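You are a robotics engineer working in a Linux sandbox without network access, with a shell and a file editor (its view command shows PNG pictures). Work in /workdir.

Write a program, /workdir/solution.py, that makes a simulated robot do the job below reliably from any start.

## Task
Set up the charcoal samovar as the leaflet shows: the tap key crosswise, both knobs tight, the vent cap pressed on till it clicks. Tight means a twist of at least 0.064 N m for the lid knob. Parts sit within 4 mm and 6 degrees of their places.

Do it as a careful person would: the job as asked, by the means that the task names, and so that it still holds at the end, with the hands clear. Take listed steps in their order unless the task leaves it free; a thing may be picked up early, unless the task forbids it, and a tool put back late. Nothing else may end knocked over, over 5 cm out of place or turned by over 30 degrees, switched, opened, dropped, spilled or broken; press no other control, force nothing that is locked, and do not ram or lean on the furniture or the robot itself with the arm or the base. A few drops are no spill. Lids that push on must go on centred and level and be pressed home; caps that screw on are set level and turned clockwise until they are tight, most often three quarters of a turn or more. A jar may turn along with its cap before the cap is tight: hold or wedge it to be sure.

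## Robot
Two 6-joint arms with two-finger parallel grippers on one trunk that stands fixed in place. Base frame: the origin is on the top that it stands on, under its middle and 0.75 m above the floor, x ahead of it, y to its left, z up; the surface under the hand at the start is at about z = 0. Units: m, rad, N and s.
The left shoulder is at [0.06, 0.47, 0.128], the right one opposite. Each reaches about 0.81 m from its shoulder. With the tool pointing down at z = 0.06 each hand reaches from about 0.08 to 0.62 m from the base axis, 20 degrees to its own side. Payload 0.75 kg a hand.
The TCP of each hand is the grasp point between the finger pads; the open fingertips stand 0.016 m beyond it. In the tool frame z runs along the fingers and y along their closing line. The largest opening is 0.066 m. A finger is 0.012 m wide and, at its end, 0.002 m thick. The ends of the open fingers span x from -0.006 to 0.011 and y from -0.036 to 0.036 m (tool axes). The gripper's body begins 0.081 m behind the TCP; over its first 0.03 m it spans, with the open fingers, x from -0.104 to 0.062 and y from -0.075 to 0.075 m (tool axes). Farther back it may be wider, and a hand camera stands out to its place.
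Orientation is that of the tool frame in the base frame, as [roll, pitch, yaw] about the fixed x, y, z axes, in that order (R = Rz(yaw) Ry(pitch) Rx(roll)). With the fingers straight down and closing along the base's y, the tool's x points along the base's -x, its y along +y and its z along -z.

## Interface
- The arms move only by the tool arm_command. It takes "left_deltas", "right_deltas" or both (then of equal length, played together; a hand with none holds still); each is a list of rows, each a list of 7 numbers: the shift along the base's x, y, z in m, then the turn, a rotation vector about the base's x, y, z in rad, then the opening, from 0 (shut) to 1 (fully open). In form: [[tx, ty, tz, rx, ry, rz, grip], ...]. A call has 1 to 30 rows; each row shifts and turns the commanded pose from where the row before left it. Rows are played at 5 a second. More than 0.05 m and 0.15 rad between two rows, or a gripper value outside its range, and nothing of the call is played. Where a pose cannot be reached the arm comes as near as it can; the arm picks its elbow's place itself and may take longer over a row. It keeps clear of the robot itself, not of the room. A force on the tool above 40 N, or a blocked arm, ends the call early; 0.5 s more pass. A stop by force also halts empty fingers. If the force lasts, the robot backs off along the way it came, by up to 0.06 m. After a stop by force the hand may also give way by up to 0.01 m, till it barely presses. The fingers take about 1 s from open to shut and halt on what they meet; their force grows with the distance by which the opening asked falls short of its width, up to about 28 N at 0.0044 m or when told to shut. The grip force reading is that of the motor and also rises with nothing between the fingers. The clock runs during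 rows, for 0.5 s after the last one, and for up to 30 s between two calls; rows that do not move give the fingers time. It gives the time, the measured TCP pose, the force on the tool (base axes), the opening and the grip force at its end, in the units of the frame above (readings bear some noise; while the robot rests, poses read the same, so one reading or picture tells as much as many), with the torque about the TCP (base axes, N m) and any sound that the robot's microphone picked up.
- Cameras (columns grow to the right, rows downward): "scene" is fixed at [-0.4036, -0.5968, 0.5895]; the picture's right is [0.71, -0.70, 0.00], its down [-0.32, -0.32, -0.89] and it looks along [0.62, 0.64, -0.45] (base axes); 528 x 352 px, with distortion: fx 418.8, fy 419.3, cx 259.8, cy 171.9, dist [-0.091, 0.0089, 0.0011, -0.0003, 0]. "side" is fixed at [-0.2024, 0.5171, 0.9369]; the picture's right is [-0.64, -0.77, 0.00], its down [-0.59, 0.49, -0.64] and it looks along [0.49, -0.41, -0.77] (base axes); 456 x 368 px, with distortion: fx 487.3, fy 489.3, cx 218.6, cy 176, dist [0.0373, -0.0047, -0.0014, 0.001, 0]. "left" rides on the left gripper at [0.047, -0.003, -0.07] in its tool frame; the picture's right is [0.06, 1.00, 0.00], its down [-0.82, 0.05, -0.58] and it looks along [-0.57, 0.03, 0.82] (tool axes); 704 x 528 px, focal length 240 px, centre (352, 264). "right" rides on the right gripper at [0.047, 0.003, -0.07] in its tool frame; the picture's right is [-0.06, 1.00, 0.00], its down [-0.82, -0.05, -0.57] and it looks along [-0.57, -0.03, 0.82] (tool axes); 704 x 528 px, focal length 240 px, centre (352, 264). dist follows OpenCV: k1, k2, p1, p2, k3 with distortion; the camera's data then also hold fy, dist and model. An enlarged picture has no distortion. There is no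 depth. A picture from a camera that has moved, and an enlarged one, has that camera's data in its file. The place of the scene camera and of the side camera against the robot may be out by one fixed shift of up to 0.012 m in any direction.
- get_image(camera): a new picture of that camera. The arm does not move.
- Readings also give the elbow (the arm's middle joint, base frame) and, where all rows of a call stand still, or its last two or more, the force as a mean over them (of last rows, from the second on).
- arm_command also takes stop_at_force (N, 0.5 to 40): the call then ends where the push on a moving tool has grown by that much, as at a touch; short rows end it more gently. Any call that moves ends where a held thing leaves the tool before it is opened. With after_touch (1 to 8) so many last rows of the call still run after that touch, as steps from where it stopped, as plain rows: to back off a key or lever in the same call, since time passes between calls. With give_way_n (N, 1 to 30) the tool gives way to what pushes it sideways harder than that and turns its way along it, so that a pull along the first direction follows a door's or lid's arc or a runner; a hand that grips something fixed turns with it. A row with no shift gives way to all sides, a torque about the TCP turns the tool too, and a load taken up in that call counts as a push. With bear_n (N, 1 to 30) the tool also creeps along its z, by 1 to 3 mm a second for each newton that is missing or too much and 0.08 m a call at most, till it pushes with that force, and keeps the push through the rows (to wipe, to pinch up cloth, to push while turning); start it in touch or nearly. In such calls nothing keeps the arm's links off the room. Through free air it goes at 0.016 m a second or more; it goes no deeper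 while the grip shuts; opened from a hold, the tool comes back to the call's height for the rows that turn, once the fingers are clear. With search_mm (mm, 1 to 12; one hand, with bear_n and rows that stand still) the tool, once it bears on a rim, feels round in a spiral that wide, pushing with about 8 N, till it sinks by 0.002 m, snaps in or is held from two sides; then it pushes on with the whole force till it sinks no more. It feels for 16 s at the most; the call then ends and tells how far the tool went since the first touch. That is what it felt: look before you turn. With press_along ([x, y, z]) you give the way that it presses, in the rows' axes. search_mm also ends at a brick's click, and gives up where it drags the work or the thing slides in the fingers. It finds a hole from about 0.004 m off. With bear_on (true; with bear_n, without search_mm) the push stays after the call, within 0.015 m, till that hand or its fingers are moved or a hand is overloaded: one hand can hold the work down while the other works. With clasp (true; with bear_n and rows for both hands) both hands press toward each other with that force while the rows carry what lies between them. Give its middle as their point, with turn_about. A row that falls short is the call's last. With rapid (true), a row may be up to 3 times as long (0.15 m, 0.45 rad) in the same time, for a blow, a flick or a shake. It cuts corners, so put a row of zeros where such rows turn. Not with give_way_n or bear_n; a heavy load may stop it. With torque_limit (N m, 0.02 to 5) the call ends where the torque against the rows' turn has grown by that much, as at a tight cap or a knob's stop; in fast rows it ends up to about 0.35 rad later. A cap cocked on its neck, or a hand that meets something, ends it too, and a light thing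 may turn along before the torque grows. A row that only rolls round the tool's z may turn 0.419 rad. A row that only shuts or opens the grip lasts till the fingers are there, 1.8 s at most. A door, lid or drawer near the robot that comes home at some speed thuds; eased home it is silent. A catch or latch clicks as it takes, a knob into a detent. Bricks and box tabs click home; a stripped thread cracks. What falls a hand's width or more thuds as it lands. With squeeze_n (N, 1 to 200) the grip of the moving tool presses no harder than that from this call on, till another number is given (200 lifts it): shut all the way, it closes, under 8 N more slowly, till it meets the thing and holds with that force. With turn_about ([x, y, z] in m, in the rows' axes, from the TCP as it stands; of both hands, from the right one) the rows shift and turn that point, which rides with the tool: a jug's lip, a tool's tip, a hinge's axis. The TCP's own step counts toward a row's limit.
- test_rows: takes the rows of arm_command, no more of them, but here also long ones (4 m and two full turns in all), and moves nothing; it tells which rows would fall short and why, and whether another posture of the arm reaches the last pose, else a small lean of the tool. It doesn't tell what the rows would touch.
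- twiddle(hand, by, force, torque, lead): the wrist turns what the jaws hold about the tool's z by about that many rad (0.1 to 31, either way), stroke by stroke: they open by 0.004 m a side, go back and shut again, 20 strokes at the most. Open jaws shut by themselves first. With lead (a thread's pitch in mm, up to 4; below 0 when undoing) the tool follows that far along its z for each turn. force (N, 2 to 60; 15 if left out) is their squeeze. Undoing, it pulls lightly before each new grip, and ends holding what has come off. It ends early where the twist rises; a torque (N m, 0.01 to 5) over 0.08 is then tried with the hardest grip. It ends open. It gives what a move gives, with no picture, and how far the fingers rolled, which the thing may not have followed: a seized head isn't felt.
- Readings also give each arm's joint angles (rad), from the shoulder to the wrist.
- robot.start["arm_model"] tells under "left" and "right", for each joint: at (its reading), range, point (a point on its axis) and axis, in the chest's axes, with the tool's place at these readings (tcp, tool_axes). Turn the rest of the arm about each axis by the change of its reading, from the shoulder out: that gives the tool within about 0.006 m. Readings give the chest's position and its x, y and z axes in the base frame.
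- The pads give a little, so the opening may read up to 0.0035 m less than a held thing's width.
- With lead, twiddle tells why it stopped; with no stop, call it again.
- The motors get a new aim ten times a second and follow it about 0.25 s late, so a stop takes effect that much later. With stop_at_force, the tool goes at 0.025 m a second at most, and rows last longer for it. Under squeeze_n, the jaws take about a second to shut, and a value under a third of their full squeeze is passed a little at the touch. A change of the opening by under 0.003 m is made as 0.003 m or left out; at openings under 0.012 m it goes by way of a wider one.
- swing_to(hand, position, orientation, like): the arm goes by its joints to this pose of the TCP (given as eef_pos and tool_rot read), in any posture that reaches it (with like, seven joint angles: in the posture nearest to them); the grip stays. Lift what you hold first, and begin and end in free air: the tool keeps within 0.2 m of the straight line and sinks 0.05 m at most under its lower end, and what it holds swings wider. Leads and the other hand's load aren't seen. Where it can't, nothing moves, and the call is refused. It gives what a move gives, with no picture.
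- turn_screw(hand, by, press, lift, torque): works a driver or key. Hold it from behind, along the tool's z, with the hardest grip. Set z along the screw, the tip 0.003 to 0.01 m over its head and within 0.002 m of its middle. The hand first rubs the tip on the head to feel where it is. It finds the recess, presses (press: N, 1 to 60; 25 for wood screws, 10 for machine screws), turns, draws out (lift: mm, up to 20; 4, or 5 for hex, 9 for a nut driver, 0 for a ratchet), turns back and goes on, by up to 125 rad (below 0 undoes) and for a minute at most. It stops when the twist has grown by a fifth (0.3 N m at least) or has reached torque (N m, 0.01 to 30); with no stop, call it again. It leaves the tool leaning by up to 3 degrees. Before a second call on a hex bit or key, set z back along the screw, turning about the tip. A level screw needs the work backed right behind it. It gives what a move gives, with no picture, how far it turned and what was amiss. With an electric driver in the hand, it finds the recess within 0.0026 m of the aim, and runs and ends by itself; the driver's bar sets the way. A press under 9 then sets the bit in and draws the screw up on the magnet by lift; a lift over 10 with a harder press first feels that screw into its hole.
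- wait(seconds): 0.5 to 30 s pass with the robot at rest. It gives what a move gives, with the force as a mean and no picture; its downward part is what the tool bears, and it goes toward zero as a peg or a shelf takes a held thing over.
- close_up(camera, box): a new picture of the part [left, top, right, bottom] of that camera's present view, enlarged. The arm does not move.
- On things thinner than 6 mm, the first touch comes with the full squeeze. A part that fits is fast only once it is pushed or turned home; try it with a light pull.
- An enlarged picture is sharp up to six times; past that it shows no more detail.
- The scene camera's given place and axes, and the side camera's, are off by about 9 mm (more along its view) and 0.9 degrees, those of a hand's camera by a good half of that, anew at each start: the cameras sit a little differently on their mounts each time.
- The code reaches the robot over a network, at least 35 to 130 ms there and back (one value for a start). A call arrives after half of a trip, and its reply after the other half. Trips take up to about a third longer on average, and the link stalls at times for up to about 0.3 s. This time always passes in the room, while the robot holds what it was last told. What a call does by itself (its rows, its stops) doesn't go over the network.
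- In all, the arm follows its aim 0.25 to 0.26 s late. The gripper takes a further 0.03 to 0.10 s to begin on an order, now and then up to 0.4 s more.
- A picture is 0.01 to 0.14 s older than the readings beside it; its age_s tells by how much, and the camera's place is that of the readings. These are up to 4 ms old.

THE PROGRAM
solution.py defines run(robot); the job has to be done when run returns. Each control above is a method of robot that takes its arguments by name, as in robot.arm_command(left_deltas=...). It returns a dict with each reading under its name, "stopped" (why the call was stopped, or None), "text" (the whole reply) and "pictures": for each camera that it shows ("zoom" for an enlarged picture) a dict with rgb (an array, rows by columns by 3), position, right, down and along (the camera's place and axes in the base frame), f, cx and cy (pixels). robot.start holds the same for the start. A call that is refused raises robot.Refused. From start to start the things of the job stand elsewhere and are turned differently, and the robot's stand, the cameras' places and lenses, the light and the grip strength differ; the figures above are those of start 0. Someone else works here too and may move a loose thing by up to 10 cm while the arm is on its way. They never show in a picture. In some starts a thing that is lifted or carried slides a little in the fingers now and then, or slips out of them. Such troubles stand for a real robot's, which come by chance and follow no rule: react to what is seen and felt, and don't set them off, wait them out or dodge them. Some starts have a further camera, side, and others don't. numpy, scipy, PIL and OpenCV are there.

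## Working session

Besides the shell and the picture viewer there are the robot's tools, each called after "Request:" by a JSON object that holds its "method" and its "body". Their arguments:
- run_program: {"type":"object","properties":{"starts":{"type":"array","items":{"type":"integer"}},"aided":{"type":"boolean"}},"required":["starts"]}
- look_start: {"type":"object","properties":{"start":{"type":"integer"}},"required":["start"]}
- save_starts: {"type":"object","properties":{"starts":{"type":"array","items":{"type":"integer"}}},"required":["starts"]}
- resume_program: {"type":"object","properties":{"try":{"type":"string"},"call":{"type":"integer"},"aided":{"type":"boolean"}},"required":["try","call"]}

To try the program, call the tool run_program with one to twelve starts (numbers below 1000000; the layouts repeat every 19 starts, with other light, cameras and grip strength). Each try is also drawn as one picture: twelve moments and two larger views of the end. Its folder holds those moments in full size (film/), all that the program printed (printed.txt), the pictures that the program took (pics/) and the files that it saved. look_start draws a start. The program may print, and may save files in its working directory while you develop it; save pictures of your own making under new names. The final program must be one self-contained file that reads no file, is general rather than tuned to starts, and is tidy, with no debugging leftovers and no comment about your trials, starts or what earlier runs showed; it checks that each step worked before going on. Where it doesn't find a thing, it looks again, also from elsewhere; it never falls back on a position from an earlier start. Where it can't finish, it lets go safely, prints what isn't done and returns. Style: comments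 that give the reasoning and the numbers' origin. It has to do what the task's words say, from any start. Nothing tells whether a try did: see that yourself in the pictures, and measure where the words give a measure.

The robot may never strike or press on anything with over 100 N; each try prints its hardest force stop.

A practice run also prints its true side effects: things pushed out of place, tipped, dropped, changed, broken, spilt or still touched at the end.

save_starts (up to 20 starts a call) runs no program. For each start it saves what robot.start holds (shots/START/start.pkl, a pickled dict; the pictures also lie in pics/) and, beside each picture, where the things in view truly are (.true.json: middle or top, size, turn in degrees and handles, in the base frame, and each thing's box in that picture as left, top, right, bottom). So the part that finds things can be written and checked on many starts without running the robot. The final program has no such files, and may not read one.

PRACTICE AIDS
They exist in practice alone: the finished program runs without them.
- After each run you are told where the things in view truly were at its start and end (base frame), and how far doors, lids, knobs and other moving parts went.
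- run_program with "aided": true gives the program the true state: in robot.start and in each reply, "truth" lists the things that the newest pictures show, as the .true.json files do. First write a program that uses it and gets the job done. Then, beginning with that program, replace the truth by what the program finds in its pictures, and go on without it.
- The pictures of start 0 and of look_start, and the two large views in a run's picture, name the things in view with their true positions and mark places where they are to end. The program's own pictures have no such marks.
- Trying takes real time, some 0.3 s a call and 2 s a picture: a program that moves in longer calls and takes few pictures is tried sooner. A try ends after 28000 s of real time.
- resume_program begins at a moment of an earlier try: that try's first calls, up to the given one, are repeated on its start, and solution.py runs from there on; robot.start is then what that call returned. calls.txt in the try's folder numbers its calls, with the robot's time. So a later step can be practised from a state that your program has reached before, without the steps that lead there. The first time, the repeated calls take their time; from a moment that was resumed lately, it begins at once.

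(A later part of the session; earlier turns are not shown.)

```bash
cd /workdir; cat src/c_shapes.py src/d_parts.py
```

```text
# ---------------------------------------------------------------- shapes (their sizes in mm)

def spread(a, b, spacing):
    """Points along the straight pieces from a[i] to b[i], and the piece of each."""
    counts = np.ceil(np.linalg.norm(b - a, axis=1) / spacing).astype(int)
    piece = np.repeat(np.arange(len(a)), counts)
    share = (np.arange(len(piece)) - (np.cumsum(counts) - counts)[piece] + 0.5) / counts[piece]
    return a[piece] + share[:, None] * (b - a)[piece], piece


def around(r, angle, z):
    return np.stack(np.broadcast_arrays(r * np.cos(angle), r * np.sin(angle), z), -1)


def within(points, centre, radius):
    return (points - centre) ** 2 @ np.ones(3) < radius ** 2


class Turned:
    """A solid of revolution: radius, height, radius, height ... from below, outward and up."""

    def __init__(self, outline, at=np.eye(4), rims=True):
        self.at, self.back = at, inv(at)
        self.outline = outline = np.reshape(outline, (-1, 2)) * MM
        self.normals = unit((np.roll(outline, -1, 0) - outline)[:, ::-1] * [1, -1])
        self.rims = rims
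        middle = [0, (outline[:, 1].min() + outline[:, 1].max()) / 2]
        self.centre = apply(at, [0, *middle])
        self.radius = np.linalg.norm(outline - middle, axis=1).max()
        # The signed distance over the half section, as a table.
        self.cell = max(0.12 * MM, self.radius / 500)
        self.corner = np.array([0, outline[:, 1].min() - 0.02])
        self.last = ((outline.max(0) + 0.02 - self.corner) / self.cell).astype(int)
        filled = cv2.fillPoly(np.zeros(self.last[::-1] + 1, np.uint8),
                              [np.rint((outline - self.corner) / self.cell).astype(np.int32)], 1)
        self.table = self.cell * (cv2.distanceTransform(1 - filled, cv2.DIST_L2, 0)
                                  - cv2.distanceTransform(filled, cv2.DIST_L2, 0))

    def distance(self, points):
        p = apply(self.back, points)
        r, z = np.hypot(p[..., 0], p[..., 1]) / self.cell, (p[..., 2] - self.corner[1]) / self.cell
        column, row = np.minimum(r, self.last[0]), np.clip(z, 0, self.last[1])
        return (self.table[(row + 0.5).astype(int), (column + 0.5).astype(int)]
                + np.hypot(r - column, z - row) * self.cell)

    def circles(self, outline, spacing):
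        angle, ring = spread(np.zeros((len(outline), 1)), 2 * np.pi * outline[:, :1], spacing)
        return angle[:, 0] / outline[ring, 0], ring

    def skin(self, spacing):
        outline = np.vstack([self.outline, spread(self.outline, np.roll(self.outline, -1, 0), spacing)[0]])
        angle, ring = self.circles(outline, spacing)
        return apply(self.at, around(outline[ring, 0], angle, outline[ring, 1]))

    def pieces(self):
        """Sets of points whose convex hulls together cover the solid."""
        rings = apply(self.at, around(self.outline[:, :1], np.arange(16) * np.pi / 8, self.outline[:, 1:]))
        return np.hstack([rings, np.roll(rings, -1, 0)])[self.normals[:, 0] > 0]

    def edges(self, eye, spacing):
        """Points and directions of the creases, and of the outline as seen from the eye."""
        eye, outline, normals = apply(self.back, eye), self.outline, self.normals
        away, bearing = np.hypot(*eye[:2]) + 1e-9, np.arctan2(eye[1], eye[0])
        angle, ring = self.circles(outline, spacing)
        sight = np.c_[away * np.cos(angle - bearing), np.full(len(ring), eye[2])] - outline[ring]
        facing = [(sight * n).sum(1) > 0 for n in (normals[ring], normals[ring - 1])]
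        crease = (normals[ring] * normals[ring - 1]).sum(1) < np.cos(35 * DEG)
        keep = ((facing[0] != facing[1]) | (crease & facing[0])) & self.rims
        points = [around(outline[ring, 0], angle, outline[ring, 1])[keep]]
        ways = [around(1, angle + np.pi / 2, 0)[keep]]
        # A cone's outline is the two lines along which the line of sight grazes it.
        place, side = spread(outline, np.roll(outline, -1, 0), spacing)
        n = normals[side]
        cosine = ((place * n).sum(1) - n[:, 1] * eye[2]) / (n[:, 0] * away + 1e-12)
        keep = (abs(cosine) < 1) & (place[:, 0] > 0)
        for sign in (-1, 1):
            angle = bearing + sign * np.arccos(cosine[keep])
            points.append(around(place[keep, 0], angle, place[keep, 1]))
            ways.append(around(-n[keep, 1], angle, n[keep, 0]))
        return apply(self.at, np.vstack(points)), np.vstack(ways) @ self.at[:3, :3].T


class Hull:
    """The convex solid round some corners."""

    def __init__(self, corners):
        corners = np.array(corners, float) * MM
        hull = ConvexHull(corners)
        self.planes = np.unique(hull.equations.round(6), axis=0)
        self.centre = (corners.min(0) + corners.max(0)) / 2
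        self.radius = np.linalg.norm(corners - self.centre, axis=1).max()
        ends = [np.delete(hull.simplices[face], k)
                for face, k in itertools.product(range(len(hull.simplices)), range(3))
                if face < hull.neighbors[face, k]
                and hull.equations[face, :3] @ hull.equations[hull.neighbors[face, k], :3] < 0.98]
        self.ends = corners[np.transpose(ends)]

    def distance(self, points):
        return (self.planes[:, :3] @ points.reshape(-1, 3).T + self.planes[:, 3:]).max(0).reshape(points.shape[:-1])

    def skin(self, spacing):
        return np.vstack([spread(*self.ends, spacing)[0], np.unique(np.vstack(self.ends), axis=0)])

    def pieces(self):
        return [self.skin(0.02)]

    def edges(self, eye, spacing):
        points, piece = spread(*self.ends, spacing)
        return points, unit(self.ends[1] - self.ends[0])[piece]


def block(x, y, z):
    return Hull(list(itertools.product(x, y, z)))


def pipe(radius, *course):
    """Round bars from each point of the course to the next."""
    course = np.array(course, float)
    return [Turned([0, 0, radius, 0, radius, length, 0, length], shift(a * MM) @ aligning(UP, b - a), False)
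            for a, b, length in zip(course, course[1:], np.linalg.norm(np.diff(course, axis=0), axis=1))]


class Thing:
    """Some solids with a pose. Its z is its axis, from its underside up."""

    def __init__(self, name, solids, colour=None, tilts=(0,), grips=(), symmetry=15):
        self.name, self.solids, self.pose = name, solids, np.eye(4)
        self.colour = colour
        self.tilts = np.array(tilts) * DEG  # at which it can lie on a table
        self.grips = grips                  # height and width (mm), and the bearings that are allowed
        self.symmetry = symmetry            # it looks the same after a turn of so many degrees
        self.round, self.skins = len(solids) == 1, {}
        self.centre = max(solids, key=lambda solid: solid.radius).centre
        self.radius = max(np.linalg.norm(s.centre - self.centre) + s.radius for s in solids)

    def at(self, pose, name=None):
        twin = copy.copy(self)
        twin.pose, twin.name = pose, name or self.name
        return twin

    @property
    def middle(self):
        return apply(self.pose, self.centre)

    def skin(self, spacing):
        if spacing not in self.skins:
            self.skins[spacing] = np.vstack([solid.skin(spacing) for solid in self.solids])
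        return self.skins[spacing]

    def distance(self, points, limit=0.06):
        """Signed distances of some points from the thing, as far as they are below the limit."""
        result = np.full(len(points), limit)
        near = np.flatnonzero(within(points, self.middle, self.radius + limit))
        local = apply(inv(self.pose), points[near])
        for solid in self.solids if len(near) else []:
            close = within(local, solid.centre, solid.radius + limit)
            result[near[close]] = np.minimum(result[near[close]], solid.distance(local[close]))
        return result

    def hides(self, points, eye, margin=-0.3 * MM):
        """Which of the points does the thing, grown by the margin, hide from the eye?"""
        back = inv(self.pose)
        points, eye = apply(back, points), apply(back, eye)
        length = np.linalg.norm(eye - points, axis=1)
        way = (eye - points) / length[:, None]
        hidden = np.zeros(len(points), bool)
        for solid in self.solids:
            nearest = ((solid.centre - points) * way).sum(1)
            chord = (solid.radius + max(margin, 0)) ** 2 - ((solid.centre - points) ** 2).sum(1) + nearest ** 2
            chord = np.sqrt(np.maximum(chord, 0))
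            rays = np.flatnonzero(~hidden & (chord > 0) & (nearest + chord > 0) & (nearest - chord < length))
            if len(rays):
                first = np.maximum(nearest - chord, 0.6 * MM)[rays, None]
                last = np.minimum(nearest + chord, length - 0.02)[rays, None]
                steps = np.linspace(0, 1, int(min(solid.radius / MM + 8, 48))) ** 1.5
                along = (first + (last - first) * steps)[..., None] * way[rays, None]
                hidden[rays] = (solid.distance(points[rays, None] + along) < margin).any(1)
        return hidden


# ---------------------------------------------------------------- the parts and the robot
# All sizes were measured in close-ups from the calibrated hand cameras. In the finished samovar
# every part stands upright with its frame parallel to the samovar's, whose tap points along -x.

STUD = 0.054    # the studs stand this far to either side of the chimney,
VENT = 0.0513   # the vent this far toward the tap,
SOCKET = 0.120  # and the tap's socket this far out

BRASS, RED, BLACK = range(3)

BOARD_HALF = np.array([0.15, 0.31])
BOARD = Thing("board", [block(*np.outer(BOARD_HALF / MM, (-1, 1)), (-8, 0))])
STAND = Thing("key stand", [Turned([7.5, 0, 19, 0, 19, 24.5, 18, 25.5, 7.5, 25.5], shift(-0.095, 0.125, 0))])
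SAMOVAR = Thing("samovar", [
    Turned([0, 12, 46.5, 12, 31.4, 28, 31.4, 52, 34, 58, 49, 67, 63, 78, 70.5, 86, 75, 92, 75, 93.5,
            76.3, 95, 75, 96.5, 75, 162.5, 76.3, 164, 75, 165.5, 75, 169.5, 70.8, 177, 71.5, 178, 71.5, 187,
            66.3, 187, 66.3, 179.5, 71, 168, 71, 100, 50, 70, 21.7, 70, 21.7, 233, 20.5, 234, 18, 234,
            18, 100, 0, 100]),
    Turned([0, 85, 9, 85, 11.8, 89, 11.8, 117, 8.6, 117, 7.3, 115.5, 7.3, 92, 0, 92], shift(-SOCKET, 0, 0)),
    block((-51, 51), (-51, 51), (9, 14)),
    *[bar for x in (-45, 45) for y in (-45, 45) for bar in pipe(9, (x, y, 0), (x, y, 9))],
    *pipe(7, (-73, 0, 103), (-109, 0, 103)), *pipe(5, (-130, 0, 103), (-147, 0, 99), (-153, 0, 79)),
    *[bar for side in (-1, 1) for bar in pipe(6.5, (-30, 104 * side, 152), (30, 104 * side, 152))],
    *[bar for side in (-1, 1) for x in (-25, 25) for bar in pipe(3, (x, 70 * side, 152), (x, 98 * side, 152))]],
    BRASS)
KEY = Thing("tap key", [
    Turned([0, 0, 7, 0, 7, 23, 11, 23, 11, 27, 0, 27]),
    Hull([(x, side * y, z) for x in (-2.75, 2.75) for side in (-1, 1)
          for y, z in ((5, 27), (18, 43), (14, 55), (0, 61))])], 
    BRASS, (0, 103), [(46, 5.5, (90, 270)), (43, 36, (0, 180))], 180)
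LID = Thing("ring lid", [
    Turned([23, 8, 62, 8, 62, 0, 65, 0, 65, 8, 73.9, 8, 73.9, 9.4, 72.3, 11, 69, 11, 68, 11.7, 67, 11, 37, 11,
            36, 11.7, 35, 11, 27.9, 11, 27.9, 27.8, 27, 28.7, 23, 28.7]),
    *[Turned([0, 11, 2.5, 11, 2.5, 20.4, 1.4, 21.6, 0, 21.6], shift(0, y, 0)) for y in (STUD, -STUD)],
    Turned([0, 11, 4, 11, 4, 18.9, 2.6, 20.3, 0, 20.3], shift(-VENT, 0, 0))], 
    BRASS, (0, 7), [(22, 55.8, None)], 360)
KNOB = Thing("knob", [Turned([3.6, 0, 8, 0, 8, 12.9, 12.5, 16.6, 12.5, 27.4, 5.8, 32.1, 0, 32.1, 0, 14, 3.2, 14])],
             BLACK, (0, 79, 92, 105, 180), [(23, 25, None)])
CAP = Thing("vent cap", [Turned([5.3, 0, 8.45, 0, 8.45, 14.7, 3.1, 18, 3.5, 21, 2.7, 22, 0, 22, 0, 12, 4.4, 12,
                                 4.4, 0.7])], BRASS, (0, 78, 90, 102), [(10, 16.9, None)])
CROWN = Thing("crown", [Turned([22.8, 0, 27.3, 0, 27.3, 27, 31, 29, 31, 38.9, 28.7, 38.9, 27.8, 38, 27.8, 32, 22.8, 32])],
              BRASS, (0, 14, 85, 180), [(34, 62, None)])
POT = Thing("teapot", [
    Turned([0, 0, 25.6, 0, 25.6, 6.4, 35, 11.5, 41.5, 19, 45, 33, 43, 45.5, 37.4, 56.5, 26.9, 64.5, 26.9, 75,
            23, 75, 23, 63.5, 40, 40, 31, 10, 0, 6]),
    *pipe(3.7, (0, -37, 55), (0, -58, 57), (0, -69, 43), (0, -65, 27), (0, -55, 20), (0, -40, 20)),
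    *pipe(5.3, (0, 45, 29), (0, 60, 45), (0, 71, 65))], 
    RED, (0, 12), [(71.5, 53.8, None)], 360)
POT_LID = Thing("teapot lid", [
    Turned([0, 0, 21.8, 0, 21.8, 6.7, 28.2, 6.7, 28.2, 9.2, 18, 14.3, 6, 16.3, 9, 20.4, 9, 28.6, 5.5, 31, 0, 31])],
    RED, (0, 18, 132), [(25, 18, None)])

# One finger from its pad's plane outward, and the rest of the hand, in the tool frame.
FINGER = Thing("finger", [Hull([(x, y, z) for z, xs, ys in (
    (16, (-3.5, 8.5), (0, 2)), (0, (-8, 12), (0, 9)), (-25, (-18, 21), (3, 22)), (-45, (-27, 30), (4, 26)),
    (-70, (-20, 22), (4, 24))) for x in xs for y in ys])])
FINGERS = (FINGER, Thing("finger", [Hull(np.vstack(FINGER.solids[0].ends) / MM * [1, -1, 1])]))
PALM = Thing("palm", [block((-35, 25), (-75, 75), (-95, -70)), block((-110, 0), (-27, 27), (-138, -88)),
                      block((30, 62), (-22, 22), (-100, -74)), block((-35, 35), (-35, 35), (-215, -95))])
LINK = Thing("arm", pipe(32, (0, 0, -320), (0, 0, 20)))  # upper arm or forearm, back from its far joint
ARM_FOOT = Thing("arm foot", [Turned([0, -128, 105, -128, 105, -50, 60, -40, 60, 35, 0, 35])])
TRUNK = Thing("trunk", [Turned([0, 0, 45, 0, 45, 45, 35, 95, 0, 95]), *pipe(20, (0, 0, 60), (-200, 0, 710))])


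def arm_things(arm, q, gap):
    """The arm as things that block a way or a view, fingers first."""
    elbow, wrist, tool = arm.base(arm.errors) @ arm.chain(q + arm.errors[:6])
    return [FINGERS[0].at(tool @ shift(0, gap / 2, 0)), FINGERS[1].at(tool @ shift(0, -gap / 2, 0)),
            PALM.at(tool), LINK.at(wrist), LINK.at(elbow)]
```

```bash
cd /workdir; cat src/e_vision.py
```

```text
# ---------------------------------------------------------------- pictures

class View:
    """A picture from a hand's camera, with the joint angles that it was taken at."""

    def __init__(self, arm, other, picture):
        self.arm, self.rgb = arm, picture["rgb"]
        self.focal, self.centre = picture["f"], np.array([picture["cx"], picture["cy"]]) - 0.5
        stated = np.eye(4)
        stated[:3] = np.transpose([picture[key] for key in ("right", "down", "along", "position")])
        self.q = arm.refined(arm.q, stated, Arm.CAMERA[arm.name])
        self.postures = [(arm, self.q, arm.gap), (other, other.q, other.gap)]
        self.smooth = cv2.GaussianBlur(self.rgb, (0, 0), 0.8)
        self.place()

    def place(self):
        self.pose = self.arm.tool(self.q) @ self.arm.mount()
        self.eye = self.pose[:3, 3]
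        self.arms = [thing for posture in self.postures for thing in arm_things(*posture)]

    def shift(self, T):
        """Correct the camera's pose by this motion."""
        self.pose = T @ self.pose
        self.eye = self.pose[:3, 3]

    def project(self, points):
        """Pixels, and pixels to a metre there."""
        local = (points - self.eye) @ self.pose[:3, :3]
        scale = self.focal / np.maximum(local[..., 2], 1e-3)
        return self.centre + local[..., :2] * scale[..., None], scale

    def shows(self, pixels, border=3):
        return ((pixels > border) & (pixels < np.array(self.rgb.shape[1::-1]) - 1 - border)).all(-1)

    def sees(self, points, things):
        """Which points are in the picture and not behind a thing or an arm?"""
        seen = self.shows(self.project(points)[0])
        for thing, margin in [(t, -0.3 * MM) for t in things] + [(t, 1.5 * MM) for t in self.arms]:
            if seen.any():
                seen[seen] = ~thing.hides(points[seen], self.eye, margin)
        return seen

    def tint(self, colour):
        """How well each pixel has this colour, 0 to 1. Ratios of channels don't change with shade."""
        red, green, blue = np.moveaxis(np.log(self.smooth + np.float32(8)) - self.arm.cast, 2, 0)
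        if colour == BRASS:  # green over blue is 0.5 to 1 on brass, 0.3 on the board
            margin = np.minimum(green - blue - 0.42, 0.75 - red + green)
        elif colour == RED:  # red over green is 1 and more on the teapot, 0.4 on the board
            margin = np.minimum(red - green - 0.62, 0.3 - green + blue)
        else:
            margin = np.minimum(0.19 - np.hypot(red - green, green - blue), 0.5 * (np.log(115) - green))
        return np.clip(0.5 + margin / 0.16, 0, 1).astype(np.float32)

    def cover(self, things):
        """A picture that is 0 where these things or the arms are, and 1 elsewhere."""
        free = np.ones(self.rgb.shape[:2], np.uint8)
        for thing in [*things, *self.arms]:
            for piece in [piece for solid in thing.solids for piece in solid.pieces()]:
                pixels, scale = self.project(apply(thing.pose, piece))
                ahead = scale < self.focal / 0.004
                if ahead.sum() > 2:
                    cv2.fillConvexPoly(free, cv2.convexHull(pixels[ahead].clip(-2e4, 2e4).astype(np.int32)), 0)
        return cv2.erode(free, np.ones((3, 3)), iterations=int(self.focal / 120)).astype(np.float32)


def wide_pixels(camera, points):
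    """Where points lie in the whole picture of a hand camera with this pose (or these poses)."""
    local = (points - camera[..., None, :3, 3]) @ camera[..., :3, :3]
    return [352, 264] + 240 * local[..., :2] / np.maximum(local[..., 2:], 1e-3)


def in_sight(points, camera, things):
    """Which of the points would a hand camera with this pose see past these things?"""
    seen = (abs(wide_pixels(camera, points) - [352, 264]) < [340, 250]).all(1)
    for thing in things:
        if seen.any():
            seen[seen] = ~thing.hides(points[seen], camera[:3, 3], 0)
    return seen


def sample(image, pixels):
    """The image's values at an array of pixels (rows, columns, 2)."""
    return cv2.remap(image, pixels.astype(np.float32), None, cv2.INTER_LINEAR, borderMode=cv2.BORDER_REPLICATE)


def matches(views):
    """Rays to the same feature from two views: both views' numbers and both rays, as arrays."""
    sift, features = cv2.SIFT_create(1200, contrastThreshold=0.03), []
    for view in views:
        keys, codes = sift.detectAndCompute(cv2.cvtColor(view.rgb, cv2.COLOR_RGB2GRAY), None)
        pixels = cv2.KeyPoint_convert(keys) - 0.25  # SIFT's doubled first octave shifts them by this
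        features.append((np.c_[(pixels - view.centre) / view.focal, np.ones(len(keys))],
                         np.sqrt(codes / codes.sum(1, keepdims=True))))
    found = []
    for i, j in itertools.combinations(range(len(views)), 2):
        likeness = features[i][1] @ features[j][1].T
        each, best = np.arange(len(likeness)), likeness.argmax(1)
        first = likeness[each, best]
        good = first >= likeness.max(0)[best]
        likeness[each, best] = 0
        good &= 1 - first < 0.6 * (1 - likeness.max(1))  # Lowe's ratio test, squared
        a, b = features[i][0][good], features[j][0][best[good]]
        stays = np.linalg.norm(a - b, axis=1) < 0.015  # the hand's own fingers
        found.append(np.c_[np.tile([i, j], (len(a), 1)), a, b][~stays])
    found = np.vstack(found)
    return found[:, 0].astype(int), found[:, 1].astype(int), found[:, 2:5], found[:, 5:]


def calibrate(arms, views):
    """Find the joints' zeros and the cameras' mounts at which matched rays meet.

    The motors' readings are off by degrees, but by the same in every posture. Returns the
    points where the rays met.
    """
    i, j, a, b = matches(views)
    owner, q = np.array([arms.index(v.arm) for v in views]), np.array([v.q for v in views])
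    # How far each error is expected to go, from the data sheet. It settles what rays can't show.
    expected = np.tile([1.5 * DEG, 0.5 * DEG, 0.5 * DEG] + [4 * DEG] * 3 + [5 * MM] * 3 + [0.4 * DEG] * 3
                       + [1 * MM] * 3 + [0.2 * DEG] * 2, 2)

    def rays(errors):
        poses = np.zeros((len(views), 4, 4))
        for k, (arm, own) in enumerate(zip(arms, errors.reshape(2, -1))):
            poses[owner == k] = arm.tool(q[owner == k], own) @ arm.mount(own)
        R, eye = poses[:, :3, :3], poses[:, :3, 3]
        u, v = np.einsum("nij,nj->ni", R[i], a), np.einsum("nij,nj->ni", R[j], b)
        across = np.cross(eye[i] - eye[j], v), np.cross(eye[i] - eye[j], u)
        slope = [np.einsum("nij,ni->nj", R[k][:, :, :2], c) for k, c in zip((i, j), across)]
        miss = views[0].focal * (u * across[0]).sum(1) / np.linalg.norm(np.hstack(slope), axis=1)
        return miss, eye[i], unit(u), eye[j], unit(v)

    errors = np.concatenate([arm.errors for arm in arms])
    for scale in (20, 10, 5, 3, 2, 1, 1, 0.6, 0.6, 0.4, 0.4, 0.4, 0.4):
        miss = rays(errors)[0]
        J = np.transpose([rays(errors + step)[0] - miss for step in np.eye(len(errors)) * 1e-6]) / 1e-6
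        # Neighbouring matches share their errors, so each counts as a tenth of a measurement.
        weight = 0.1 / (scale ** 2 + miss ** 2) * (abs(miss) < 5 * scale)
        errors = errors - np.linalg.solve(J.T * weight @ J + np.diag(expected ** -2.0),
                                          J.T @ (weight * miss) + errors / expected ** 2)
    for arm, own in zip(arms, errors.reshape(2, -1)):
        arm.errors = own
        # The fingers, low in every picture, are grey: they tell the camera's colour cast.
        grey = np.log(np.median([v.smooth[400:460, 150:200] for v in views if v.arm is arm], (0, 1, 2)) + 8)
        arm.cast = grey - grey.mean()
    for view in views:
        view.place()
    miss, p, u, r, v = rays(errors)
    normal = np.cross(u, v)
    square = (normal ** 2).sum(1) + 1e-12
    reach = (np.cross(r - p, v) * normal).sum(1) / square
    good = (abs(miss) < 0.7) & (square > np.sin(8 * DEG) ** 2) & (reach > 0)
    return (p + reach[:, None] * u)[good]


# ---------------------------------------------------------------- fitting a shape to its edges

SURE = 0.48  # a part's mean agreement is 0.55 to 0.85 where it is, and under 0.4 on anything else


def clearest(thing, views, others, count):
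    """Those views that show the thing largest and most whole."""
    points = apply(thing.pose, thing.skin(thing.radius / 2))
    return sorted(views, key=lambda v: -v.sees(points, others).mean() * v.project(thing.middle)[1])[:count]


def outline(thing, view, others, spacing, solids=None):
    """Points and directions of those edges of the thing that the view should show."""
    eye = apply(inv(thing.pose), view.eye)
    points, ways = map(np.vstack, zip(*[solid.edges(eye, spacing) for solid in solids or thing.solids]))
    points, ways = apply(thing.pose, points), ways @ thing.pose[:3, :3].T
    seen = view.sees(points, [thing, *others])
    return points[seen], ways[seen]


def edge_clues(thing, view, others, reach, solids=None):
    """Search across each edge of the thing that the view should show for edges in the picture.

    Returns, for each point on an edge, how a shift and turn of the thing moves it across the
    edge, and the offsets (both in metres at the thing) and strengths of the picture's edges.
    """
    points, ways = outline(thing, view, others, np.clip(thing.radius / 22, 1 * MM, 4 * MM), solids)
    if not len(points):
        return np.zeros((0, 6)), np.zeros((0, 4)), np.zeros((0, 4)), 1.0
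    across = unit(np.cross(points - view.eye, ways))
    pixels = view.project(points)[0]
    along = unit(view.project(points + 1e-4 * ways)[0] - pixels)
    normal = along[:, ::-1] * [1, -1]
    scale = ((view.project(points + 1e-4 * across)[0] - pixels) * normal).sum(1) / 1e-4
    half = int(np.clip(reach * np.median(abs(scale)), 3, 40)) + 2
    steps = np.arange(-half, half + 1.0)
    line = pixels[:, None] + steps[:, None] * normal[:, None]
    colour = sum(sample(view.smooth, line + k * along[:, None]).astype(np.float32) for k in (-1.5, 0, 1.5)) / 3
    contrast = np.linalg.norm(colour[:, 2:] - colour[:, :-2], axis=2) / (colour[:, 1:-1].mean(2) + 40)
    left, middle, right = contrast[:, :-2], contrast[:, 1:-1], contrast[:, 2:]
    peak = (middle > left) & (middle >= right) & view.shows(line[:, 2:-2], 0)
    offset = steps[2:-2] + 0.5 * (left - right) / np.minimum(left - 2 * middle + right, -1e-6)
    # The grain gives contrasts of up to 0.03; from 0.2 on an edge is as sure as it gets.
    strength = np.where(peak, np.clip((middle - 0.03) / 0.17, 0, 1) ** 0.5, 0)
    best = np.argsort(-strength * np.exp(-(steps[2:-2] / half) ** 2), 1)[:, :4]
    return (np.c_[across, np.cross(points - thing.middle, across)],
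            np.take_along_axis(offset, best, 1) / scale[:, None], np.take_along_axis(strength, best, 1),
            1 / np.median(abs(scale)))


def agreement(thing, views, others, solids=None, blur=0.4 * MM):
    """For each point on the thing's edges, 0 to 1: do the pictures have an edge there?"""
    result = [np.zeros(3)]  # a thing that is hardly seen is not confirmed
    for view in views:
        _, offset, strength, pixel = edge_clues(thing, view, others, 2 * blur, solids)
        result.append((strength * np.exp(-0.5 * (offset / max(blur, 0.7 * pixel)) ** 2)).max(1))
    return np.concatenate(result)


def fit(thing, views, others=(), reaches=(4, 2, 1), solids=None, doubt=(10 * MM, 15 * DEG)):
    """The thing, moved so that its edges lie on the pictures'. reaches: how far to search (mm)."""
    first = thing
    prior = np.repeat(doubt, 3) ** -2.0
    for reach in np.array(reaches) * MM:
        clues = [edge_clues(thing, view, others, reach, solids) for view in views]
        J, offset, strength = (np.vstack([clue[k] for clue in clues]) for k in range(3))
        pixel = np.concatenate([np.full(len(clue[0]), clue[3]) for clue in clues])
        gone = between(first.pose @ shift(first.centre), thing.pose @ shift(thing.centre))
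        step = np.zeros(6)
        for share in (0.6, 0.5, 0.4, 0.35, 0.3, 0.25, 0.25, 0.25):
            blur = np.maximum(share * reach, 0.6 * pixel)
            miss = offset - (J @ step)[:, None]
            belief = strength * np.exp(-0.5 * (miss / blur[:, None]) ** 2)
            belief /= (belief.sum(1, keepdims=True) + 0.2) * blur[:, None] ** 2 * 10
            step += np.linalg.solve(J.T * belief.sum(1) @ J + np.diag(prior),
                                    J.T @ (belief * miss).sum(1) - prior * (gone + step))
        thing = thing.at(moved(thing.pose @ shift(thing.centre), step) @ shift(-thing.centre))
    return thing


def spun(thing, views, others):
    """The thing, turned about its axis to where its handles, studs and the like are seen."""
    def merit(twin, blur):
        return (agreement(twin, views, others, twin.solids[1:], blur) - 0.3).sum()

    best = max([thing.at(thing.pose @ T) for T in about(2, np.arange(0, 360, 4) * DEG)],
               key=lambda twin: merit(twin, 1.5 * MM))
    # Pairs of studs and handles look the same half a turn on; only a close fit tells which it is.
    return max([fit(best.at(best.pose @ about(2, angle)), views, others, (3, 2, 1.5, 1)) for angle in (0, np.pi)],
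               key=lambda twin: merit(twin, 0.5 * MM))


def edge_maps(view, zoom):
    """The picture, shrunk, as eight maps: is there an edge near here that runs this way?"""
    small = cv2.resize(view.rgb, None, fx=zoom, fy=zoom, interpolation=cv2.INTER_AREA).astype(np.float32)
    small = cv2.GaussianBlur(small, (0, 0), 0.5)
    x, y = (cv2.Sobel(small, -1, *order) / 4 / (small.mean(2, keepdims=True) + 40) for order in ((1, 0), (0, 1)))
    square = (x * x + y * y).sum(2) + 1e-9
    strength = np.clip((np.sqrt(square) - 0.06) / 0.2, 0, 1)
    maps = [strength * (((y * np.cos(angle) - x * np.sin(angle)) ** 2).sum(2) / square) ** 4
            for angle in np.arange(8) * np.pi / 8]
    return np.array([cv2.GaussianBlur(cv2.dilate(m.astype(np.float32), np.ones((3, 3))), (0, 0), 1) for m in maps])


def search(guesses, views, others, span):
    """Slide each guess by up to span (x, y, z) to where its edges match best; best first."""
    thing = guesses[0]
    cell = np.clip(thing.radius / 30, 0.5 * MM, 2.5 * MM)
    shifts = np.array(list(itertools.product(*[np.arange(-s, s + cell, 1.5 * cell) for s in span])))
    scores = np.zeros((len(guesses), len(shifts)))
    for view in views:
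        centre, scale = view.project(thing.middle)
        zoom = min(1, 1 / (scale * cell))
        offsets = np.rint((view.project(thing.middle + shifts)[0] - centre) * zoom).astype(int).clip(-70, 70)
        reach = abs(offsets).max() + 1
        maps = np.pad(edge_maps(view, zoom), [(0, 0), (reach, reach + 1), (reach, reach + 1)])
        windows = np.lib.stride_tricks.sliding_window_view(maps, (2 * reach + 1,) * 2, (1, 2))
        for score, guess in zip(scores, guesses):
            points, ways = outline(guess, view, others, 5 * cell)
            pixels = view.project(points)[0]
            along = view.project(points + 1e-4 * ways)[0] - pixels
            way = np.rint(np.arctan2(along[:, 1], along[:, 0]) * 8 / np.pi).astype(int) % 8
            column, row = ((pixels + 0.5) * zoom).astype(int).T
            total = windows[way, row, column].sum(0) / (len(way) + 5)
            score += total[offsets[:, 1] + reach, offsets[:, 0] + reach]
    return [guesses[k].at(shift(shifts[scores[k].argmax()]) @ guesses[k].pose) for k in np.argsort(-scores.max(1))]


def ways_to_lie(thing, place, floor):
    """The thing on the floor at this place (x, y), in each way that it may have come to rest."""
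    skin, guesses = thing.skin(thing.radius / 6), []
    for tilt in thing.tilts:
        count = 36 if abs(np.sin(tilt)) > 0.5 or not (thing.round or tilt) else 8 if abs(np.sin(tilt)) > 0.1 else 1
        for yaw in np.arange(count) * 2 * np.pi / count:
            T = about(2, yaw) @ about(1, tilt) @ shift(-thing.centre)
            guesses.append(thing.at(shift(*place, floor - apply(T, skin)[:, 2].min()) @ T))
    return guesses


def recognise(guesses, views, others, span, spin=True):
    """The best fit that one of the guesses leads to, and how well the pictures agree with it."""
    best, merit = guesses[0], 0
    for guess in search(guesses, views, others, span)[:5]:
        thing = fit(guess, views, others, [*np.array([2.5, 1.6, 1]) * np.clip(guess.radius / 0.025, 1, 2.5), 1.5, 1])
        score = agreement(thing, views, others).mean()
        if score > merit:
            best, merit = thing, score
        if merit > 0.7:
            break
    if spin and len(best.solids) > 2:
        best = spun(best, views, others)
    return best, agreement(best, views, others).mean()


# ---------------------------------------------------------------- finding a part by its colour

class Votes:
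    """A grid of cells, each with the share of the views in which it has a colour."""

    def __init__(self, views, colour, others, low, high, cell):
        self.low, self.cell = np.array(low), cell
        grid = np.stack(np.meshgrid(*map(np.arange, low, high, [cell] * 3), indexing="ij"), -1)
        flat = grid.astype(np.float32).reshape(len(grid), -1, 3)
        total = 0
        for view in views:
            free = view.cover(others)
            pixels, scale = view.project(flat)
            total = total + (scale < view.focal / 0.02)[..., None] * cv2.remap(
                np.dstack([view.tint(colour) * free, free]), pixels.astype(np.float32), None, cv2.INTER_LINEAR)
        votes, seen = np.moveaxis(total.reshape(*grid.shape[:3], 2), -1, 0)
        # A cell that few views show is neither surely filled nor surely empty.
        doubt = min(0.7, 0.1 * len(views))
        self.surely = (votes / (seen + doubt)) ** 2
        self.maybe = ((votes + doubt) / (seen + doubt)) ** 2

    def cells(self, points):
        index = np.rint((points - self.low) / self.cell).astype(int).clip(0, np.array(self.surely.shape) - 1)
        return tuple(np.moveaxis(index, -1, 0))

    def peaks(self, radius, count):
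        """The middles (x, y) of the strongest patches of about this radius."""
        size = 0.4 * radius / self.cell
        flat = (cv2.GaussianBlur(self.surely.max(2).astype(np.float32), (0, 0), size)
                - 0.5 * cv2.GaussianBlur(self.maybe.max(2).astype(np.float32), (0, 0), 3 * size))
        tops = np.argwhere(flat >= cv2.dilate(flat, np.ones((int(4 * size) | 1,) * 2)))
        return self.low[:2] + self.cell * tops[np.argsort(-flat[tuple(tops.T)])[:count]]

    def guess(self, thing, place, floor):
        """How well the thing, lying at its best near this place, fills the cells, and the thing so."""
        random = np.random.default_rng(0)
        skin = random.permutation(thing.skin(thing.radius / 10))[:150]
        shell = thing.centre + random.uniform(-1, 1, (6000, 3)) * (thing.radius + 4 * self.cell)
        apart = thing.at(np.eye(4)).distance(shell)
        shell = shell[(apart > 1.5 * self.cell) & (apart < 4 * self.cell)][:150]
        steps = np.arange(-4, 5) * max(0.08 * thing.radius, self.cell)
        shifts = np.array(list(itertools.product(place[0] + steps, place[1] + steps,
                                                 floor + np.array([0, 4, 8]) * MM)))[:, None]
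        found = []
        for tilt in thing.tilts:
            for yaw in [0] if thing.round and abs(np.sin(tilt)) < 0.1 else np.arange(0, 360, 30) * DEG:
                T = about(2, yaw) @ about(1, tilt) @ shift(-thing.centre)
                T = shift(0, 0, -apply(T, skin)[:, 2].min()) @ T
                outside = apply(T, shell)
                score = (self.surely[self.cells(apply(T, skin) + shifts)].mean(1)
                         - self.maybe[self.cells(outside[outside[:, 2] > 0] + shifts)].mean(1))
                found.append((score.max(), thing.at(shift(shifts[score.argmax(), 0]) @ T)))
        return max(found, key=lambda guess: guess[0])


def leaning_board(points):
    """The leaflet: the steep plane on which most of the points lie, as a slab down to the table."""
    points = points[(abs(points - [0.4, 0, 0.17]) < [0.4, 0.65, 0.14]).all(1)]
    random, best = np.random.default_rng(0), points[:0]
    for a, b, c in random.choice(points, (300, 3)) if len(points) else []:
        normal = unit(np.cross(b - a, c - a))
        on = points[abs((points - a) @ normal) < 3 * MM]
        if 0.01 < abs(normal[2]) < 0.7 and len(on) > len(best):
            best, facing = on, normal * np.sign(normal[2])
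    if len(best) < 40:
        return None
    across = unit(np.cross(UP, facing))
    rise, middle = np.cross(facing, across), best.mean(0)
    ends = np.percentile((best - middle) @ across, [1, 99]) + [-0.03, 0.03]  # its margins are blank
    top = np.percentile(best[:, 2], 99) + 0.025
    face = np.array([middle + end * across + (z - middle[2]) / rise[2] * rise for end in ends for z in (0, top)])
    return Thing("leaflet", [Hull(np.vstack([face, face * [1, 1, 0] - 0.07 * facing * [1, 1, 0]]) / MM)])
```

```bash
cd /workdir; cat src/f_world.py src/g_eyes.py
```

```text
# ---------------------------------------------------------------- keeping clear of things

class World:
    """Where things are, as last seen, and ways for an arm between them."""

    ROOM = 0.014  # kept free on the way: a moving arm cuts corners and trails by about this much
    FAR = 0.025   # greater distances aren't worked out
    FINGER_POINTS = [finger.skin(4 * MM) for finger in FINGERS]
    PALM_POINTS = PALM.skin(14 * MM)

    def __init__(self, arms):
        self.arms = arms
        self.things = {}
        self.floor = 0.0
        self.random = np.random.default_rng(0)

    def scene(self, *without):
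        """All that stands about or is held, except the things with these names."""
        held = [arm.held.at(arm.tool() @ arm.held.pose) for arm in self.arms if arm.held]
        return [thing for thing in [*self.things.values(), *held] if thing.name not in without]

    def imagine(self, thing):
        """The world as it would be with this thing there."""
        twin = copy.copy(self)
        twin.things = {**self.things, thing.name: thing}
        return twin

    def blinds(self, *without):
        """All that can block a view of the other things."""
        return self.scene("board", *without) + [TRUNK] + [ARM_FOOT.at(shift(a.shoulder)) for a in self.arms]

    def clearance(self, arm, qs, gap=None, held=None, without=(), alone=False):
        """For each posture, how far the arm and what it holds stay from everything else."""
        qs = np.atleast_2d(qs)
        result = np.full(len(qs), -1.0)
        valid = np.flatnonzero(np.isfinite(qs).all(1))
        for first in range(0, len(valid), 200):
            some = valid[first:first + 200]
            result[some] = self.room(arm, qs[some], arm.gap if gap is None else gap, held, without, alone)
        return result

    def room(self, arm, qs, gap, held, without, alone):
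        elbow, wrist, tool = (arm.base(arm.errors) @ T for T in arm.chain(qs + arm.errors[:6]))
        fine = [self.FINGER_POINTS[0] + [0, gap / 2, 0], self.FINGER_POINTS[1] - [0, gap / 2, 0]]
        if held:
            fine.append(apply(held.pose, held.skin(max(4 * MM, held.radius / 8))))
        local = np.vstack([*fine, self.PALM_POINTS])
        hand = local @ tool[:, :3, :3].transpose(0, 2, 1) + tool[:, None, :3, 3]
        elbow, wrist = elbow[:, None, :3, 3], wrist[:, None, :3, 3]
        share = np.linspace(0, 1, 10)[:, None]
        links = np.hstack([elbow + share * (wrist - elbow), elbow + 0.45 * share * (arm.shoulder - elbow)])
        other = self.arms[arm is self.arms[0]]
        obstacles = [(thing, 0) for thing in self.scene(*without, arm.held and arm.held.name)]
        obstacles += [(TRUNK, 0.01)] + [(ARM_FOOT.at(shift(a.shoulder)), 0.01) for a in self.arms]
        if not alone:
            obstacles += [(thing, 0.02) for thing in arm_things(other, other.q, other.gap)]
        least = np.full(len(qs), self.FAR)
        # Fingers are drawn exactly, the palm only by its edges and the links by their axes.
        count = len(local) - len(self.PALM_POINTS)
        for points, pad in ((hand[:, :count], 0), (hand[:, count:], 0.008), (links, 0.045)):
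            flat = points.reshape(-1, 3)
            low, high = flat.T.copy().min(1), flat.T.copy().max(1)
            room = flat[:, 2] - self.floor
            for thing, extra in obstacles:
                limit = self.FAR + pad + extra
                if np.linalg.norm(np.clip(thing.middle, low, high) - thing.middle) < thing.radius + limit:
                    room = np.minimum(room, thing.distance(flat, limit) - extra)
            least = np.minimum(least, room.reshape(len(qs), -1).min(1) - pad)
        # The camera's bracket can swing into the arm's own forearm.
        palm, forearm = hand[:, local[:, 0] < -0.05] - wrist, unit(elbow - wrist)
        along = np.maximum((palm * forearm).sum(2, keepdims=True), 0.06)
        own = np.linalg.norm(palm - along * forearm, axis=2).min(1)
        return np.where(own > 0.04, least, -1.0)

    def route(self, arm, goal):
        """Corners of a clear joint-space way to the goal: straight, over the top, or by a search."""
        ends = np.array([arm.q, goal])
        tight = self.clearance(arm, ends, held=arm.held) - 1.5 * MM

        def clear(a, b):
            qs = np.linspace(a, b, int(abs(b - a) @ [45, 45, 40, 15, 18, 9]) + 2)
            # Near a tight end the way need only grow roomier.
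            need = (tight + 0.04 * np.linalg.norm(qs[:, None] - ends, axis=2)).min(1).clip(max=self.ROOM)
            return all((self.clearance(arm, qs[k::3], held=arm.held) >= need[k::3]).all() for k in range(3))

        def shortened(path):
            for last in range(len(path) - 1, 1, -1):
                if clear(path[0], path[last]):
                    return [path[last]] + shortened(path[last:])
            return [path[1]] + shortened(path[1:]) if len(path) > 1 else []

        if clear(*ends):
            return [goal]
        for height in (0.12, 0.2, 0.3, 0.36, 0.42):
            raised = [arm.solve(shift(0, 0, max(height - T[2, 3], 0)) @ T) for T in arm.tool(ends)]
            path = [ends[0], *[q for q in raised if np.isfinite(q).all()], goal]
            if all(clear(a, b) for a, b in zip(path, path[1:])):
                return shortened(path)
        trees = [[[ends[0]]], [[goal]]]  # each branch is a whole way from its root
        for attempt in range(600):
            grown, far = trees[attempt % 2], trees[1 - attempt % 2]
            q = self.random.normal(ends[0] + self.random.random() * (goal - ends[0]), 0.5).clip(arm.low, arm.high)
            branch = min(grown, key=lambda way: np.linalg.norm(way[-1] - q))
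            q = branch[-1] + (q - branch[-1]) * min(1, self.random.uniform(0.1, 0.6) / np.linalg.norm(q - branch[-1]))
            if clear(branch[-1], q):
                grown.append(branch + [q])
                meets = min(far, key=lambda way: np.linalg.norm(way[-1] - q))
                if clear(q, meets[-1]):
                    path = grown[-1] + meets[::-1]
                    return shortened(path[::-1] if attempt % 2 else path)
        raise Trouble(f"the {arm.name} arm has no clear way")


# ---------------------------------------------------------------- looking

def framed(things):
    """Points round these things, with a margin, for a close-up to show."""
    points = np.vstack([apply(thing.pose, thing.skin(thing.radius / 3)) for thing in things])
    out = points - points.mean(0)
    return points + 0.3 * out + 0.008 * unit(out)


class Eyes:
    """Takes pictures with the hand cameras and keeps the world up to date."""

    # Postures of the left arm (the right one's are their mirror images) that show every spot of the
    # table at least four times and bend each joint enough to tell its error from the others'.
    SURVEY = np.array([
        [-1.57, 0.25, 1.09, 0.71, 1.72, -1.29], [-0.73, 0.16, 1.23, -0.75, 1.77, -1.32],
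        [-0.85, 0.27, 0.91, 0.42, 1.94, -1.88], [-1.13, -0.68, 1.70, -0.20, 1.65, -1.78],
        [0.05, -0.25, 1.41, -0.29, 1.98, -1.64], [0.16, -0.65, 2.52, -0.94, 1.53, -1.24],
        [-1.40, -0.75, 2.22, 0.09, 1.69, -0.17], [-1.67, -0.01, 1.52, 0.09, 1.97, 0.28],
        [-1.69, 0.02, 1.80, 0.14, 1.56, 1.77], [-1.50, 0.19, 1.18, 0.71, 1.61, 1.62],
        [-1.48, -0.74, 1.88, 0.46, 1.79, 1.35], [-0.01, 0.06, 1.30, -0.84, 1.97, 1.40],
        [0.17, -0.44, 2.39, -0.90, 1.81, 1.79], [-0.13, -0.72, 2.60, -0.88, 0.92, 1.73]])
    REST = np.array([-0.3, -0.7, 1.85, 0, 1.75, 0])  # folded up beside its foot, out of the way

    def __init__(self, body, world):
        self.body, self.world = body, world

    def go(self, arm, q, rest=0):
        stopped = self.body.follow(arm, self.world.route(arm, q), rest=rest)
        if stopped:
            raise Trouble(f"the {arm.name} arm was stopped on its way: {stopped}")

    def park(self, arm):
        q = self.REST * arm.mirror
        if abs(arm.q - q).max() > 0.1:
            self.go(arm, q)

    def picture(self, arm, points=None):
        """The whole view of the arm's camera, or a close-up of these points."""
        if points is None:
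            picture = self.body.robot.get_image(camera=arm.name)["pictures"][arm.name]
        else:
            pixels = wide_pixels(arm.tool() @ arm.mount(), points)
            low, high = pixels.min(0), pixels.max(0)
            # A sixth of the picture's width is as far as enlarging helps.
            half = np.array([4, 3]) * np.clip(((high - low) / [8, 6]).max(), 14.75, 88)
            middle = np.clip((low + high) / 2, half, [704, 528] - half)
            picture = self.body.robot.close_up(
                camera=arm.name, box=[*map(float, middle - half), *map(float, middle + half)])["pictures"]["zoom"]
        return View(arm, self.body.other(arm), picture)

    def viewpoint(self, arm, points, rise, earlier=(), bearing=None):
        """A posture from which the arm's camera sees these points well.

        It looks down at about the angle rise, and from as far round from the earlier views as it
        can. Returns how good it is and the posture.
        """
        random, count = self.world.random, 4000
        middle = (points.min(0) + points.max(0)) / 2
        nearest = max(0.13, 2.2 * np.linalg.norm(points - middle, axis=1).max())
        away = nearest + random.uniform(0, 0.16, count)
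        slope = np.clip(rise + random.normal(0, 12 * DEG, count), 0, 88 * DEG)
        ways = around(np.cos(slope), random.uniform(-np.pi, np.pi, count), np.sin(slope))
        # The fingers fill the lower half of the picture, so aim with a spot in the upper half.
        cameras = (about(2, np.arctan2(ways[:, 1], ways[:, 0])) @ about(1, -np.pi / 2 - slope)
                   @ about(2, random.uniform(-np.pi, np.pi, count))
                   @ about(0, -random.uniform(14, 32, count) * DEG) @ about(1, random.uniform(-25, 25, count) * DEG))
        cameras[:, :3, 3] = middle + away[:, None] * ways
        tools = cameras @ inv(arm.mount())
        qs = arm.solve(tools)
        # The calibration holds best with the hand pointing down, as in the survey.
        cost = ((away - nearest) / 0.15 + abs(slope - rise) / (30 * DEG) + 0.1 * abs(qs - arm.q).sum(1)
                + 1.5 * np.maximum(0, tools[:, 2, 2] + 0.7))
        for view in earlier:
            cost += 2.5 * (ways @ unit(view.eye - middle)) ** 4
        order = np.argsort(cost)[:min(400, np.isfinite(cost).sum())]
        things = self.world.scene(arm.held and arm.held.name)
        other = self.body.other(arm)
        best = (np.inf, None)
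        for some in np.array_split(order, 16):
            if len(some) and cost[some[0]] < best[0]:
                for k in some[self.world.clearance(arm, qs[some], held=arm.held) > 0.022]:
                    if cost[k] < best[0]:
                        blocking = things + arm_things(arm, qs[k], arm.gap)[:2] + arm_things(other, other.q, other.gap)
                        seen = in_sight(points, cameras[k], blocking)
                        best = min(best, (cost[k] + 5 * (1 - seen.mean()), qs[k]), key=lambda pair: pair[0])
        return best

    def look(self, things, rises, arms, earlier=()):
        """Close-ups of these things from several sides."""
        views = list(earlier)
        points = np.vstack([apply(t.pose, t.skin(t.radius / 3)) for t in things])
        for rise in rises:
            (cost, q), arm = min([(self.viewpoint(arm, points, rise * DEG, views), arm) for arm in arms],
                                 key=lambda choice: choice[0][0])
            if q is not None:
                self.go(arm, q, rest=2)
                views.append(self.picture(arm, framed(things)))
        return views[len(earlier):]

    def survey(self, arms):
        views = []
        for arm in arms:
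            self.park(self.body.other(arm))
            for q in self.SURVEY * arm.mirror:
                if self.world.clearance(arm, q)[0] > 0.01:
                    self.go(arm, q, rest=2)
                    views.append(self.picture(arm))
        return views

    def take_stock(self, parts):
        """Calibrate the arms, then find the leaflet, the samovar, the board and these parts."""
        world, arms = self.world, self.body.arms
        # Till something is known, stay out of the room that the job's things could take up.
        world.things = {"unknown": Thing("unknown", [
            block((140, 800), (-250, 250), (0, 255)), block((340, 800), (-600, 600), (0, 265)),
            block((-100, 800), (-350, 350), (0, 100)), block((150, 800), (-600, 600), (0, 100))])}
        for arm in arms:
            self.body.sync(arm)
        views = self.survey(arms)
        self.park(arms[1])
        leaflet = leaning_board(calibrate(arms, views))
        world.things = {leaflet.name: leaflet} if leaflet else {}
        others = world.blinds()
        # Only the samovar's brass stands higher than 0.1 m.
        place = Votes(views, BRASS, others, (0, -0.4, 0.1), (0.6, 0.4, 0.26), 0.008).peaks(0.075, 1)[0]
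        samovar = SAMOVAR.at(shift(*place, 0.008))
        best = clearest(samovar, views, others, 8)
        samovar = fit(samovar, best, others, (25, 18, 12, 8, 5, 3), samovar.solids[:1], (15 * MM, 1 * DEG))
        samovar = spun(samovar, best[:5], others)
        if agreement(samovar, best, others, blur=0.8 * MM).mean() < 0.35:
            raise Trouble("the samovar isn't to be seen")
        board = BOARD.at(shift(samovar.pose[:3, 3]) @ about(2, yaw_of(samovar.pose)) @ shift(-0.035, 0, 0))
        board = fit(board, views, [samovar, *others], (20, 12, 6, 3, 2))
        level = shift(*board.pose[:2, 3], samovar.pose[2, 3]) @ about(2, yaw_of(board.pose))
        world.floor = level[2, 3] - 0.008
        for thing in (samovar, BOARD.at(level), STAND.at(level)):
            world.things[thing.name] = thing
        for part in parts:
            world.things[part.name] = self.sightings(part, views)[0]
        for part in sorted(parts, key=lambda part: -world.things[part.name].middle[1]):
            self.find(part.name)

    def sightings(self, part, views):
        """Where the part's colour shows in these views apart from what is known; likeliest first."""
        floor = self.world.floor
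        votes = Votes(views, part.colour, self.world.blinds(part.name), (-0.1, -0.5, floor),
                      (0.65, 0.5, floor + 2 * part.centre[2] + 0.03), np.clip(part.radius / 12, 3 * MM, 10 * MM))
        guesses = [votes.guess(part, place, floor) for place in votes.peaks(part.radius, 5)]
        return [thing for _, thing in sorted(guesses, key=lambda guess: -guess[0])]

    def inspect(self, guess):
        """The part, exactly, if it lies about where it is guessed to."""
        world = self.world
        world.things[guess.name] = guess
        arm = min(self.body.arms, key=lambda arm: np.linalg.norm(arm.shoulder - guess.middle))
        self.park(self.body.other(arm))
        views = self.look([guess], (70, 45, 45), [arm])
        span = 0.012 + 0.2 * guess.radius
        guesses = [guess, *ways_to_lie(guess, guess.middle[:2], world.floor + 0.005)]
        thing, merit = recognise(guesses, views, world.blinds(guess.name), (span, span, 0.007))
        return thing if merit > SURE else None

    def find(self, name):
        """Look closely at a part; if it isn't where it was, look for it everywhere."""
        world = self.world
        last = world.things[name]
        thing = self.inspect(last)
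        for _ in range(2):
            if not thing:
                guesses = self.sightings(last, self.survey(self.body.arms))
                thing = next(filter(None, map(self.inspect, guesses[:3])), None)
        if not thing:
            raise Trouble(f"the {name} isn't to be seen")
        world.things[name] = thing
        return thing
```

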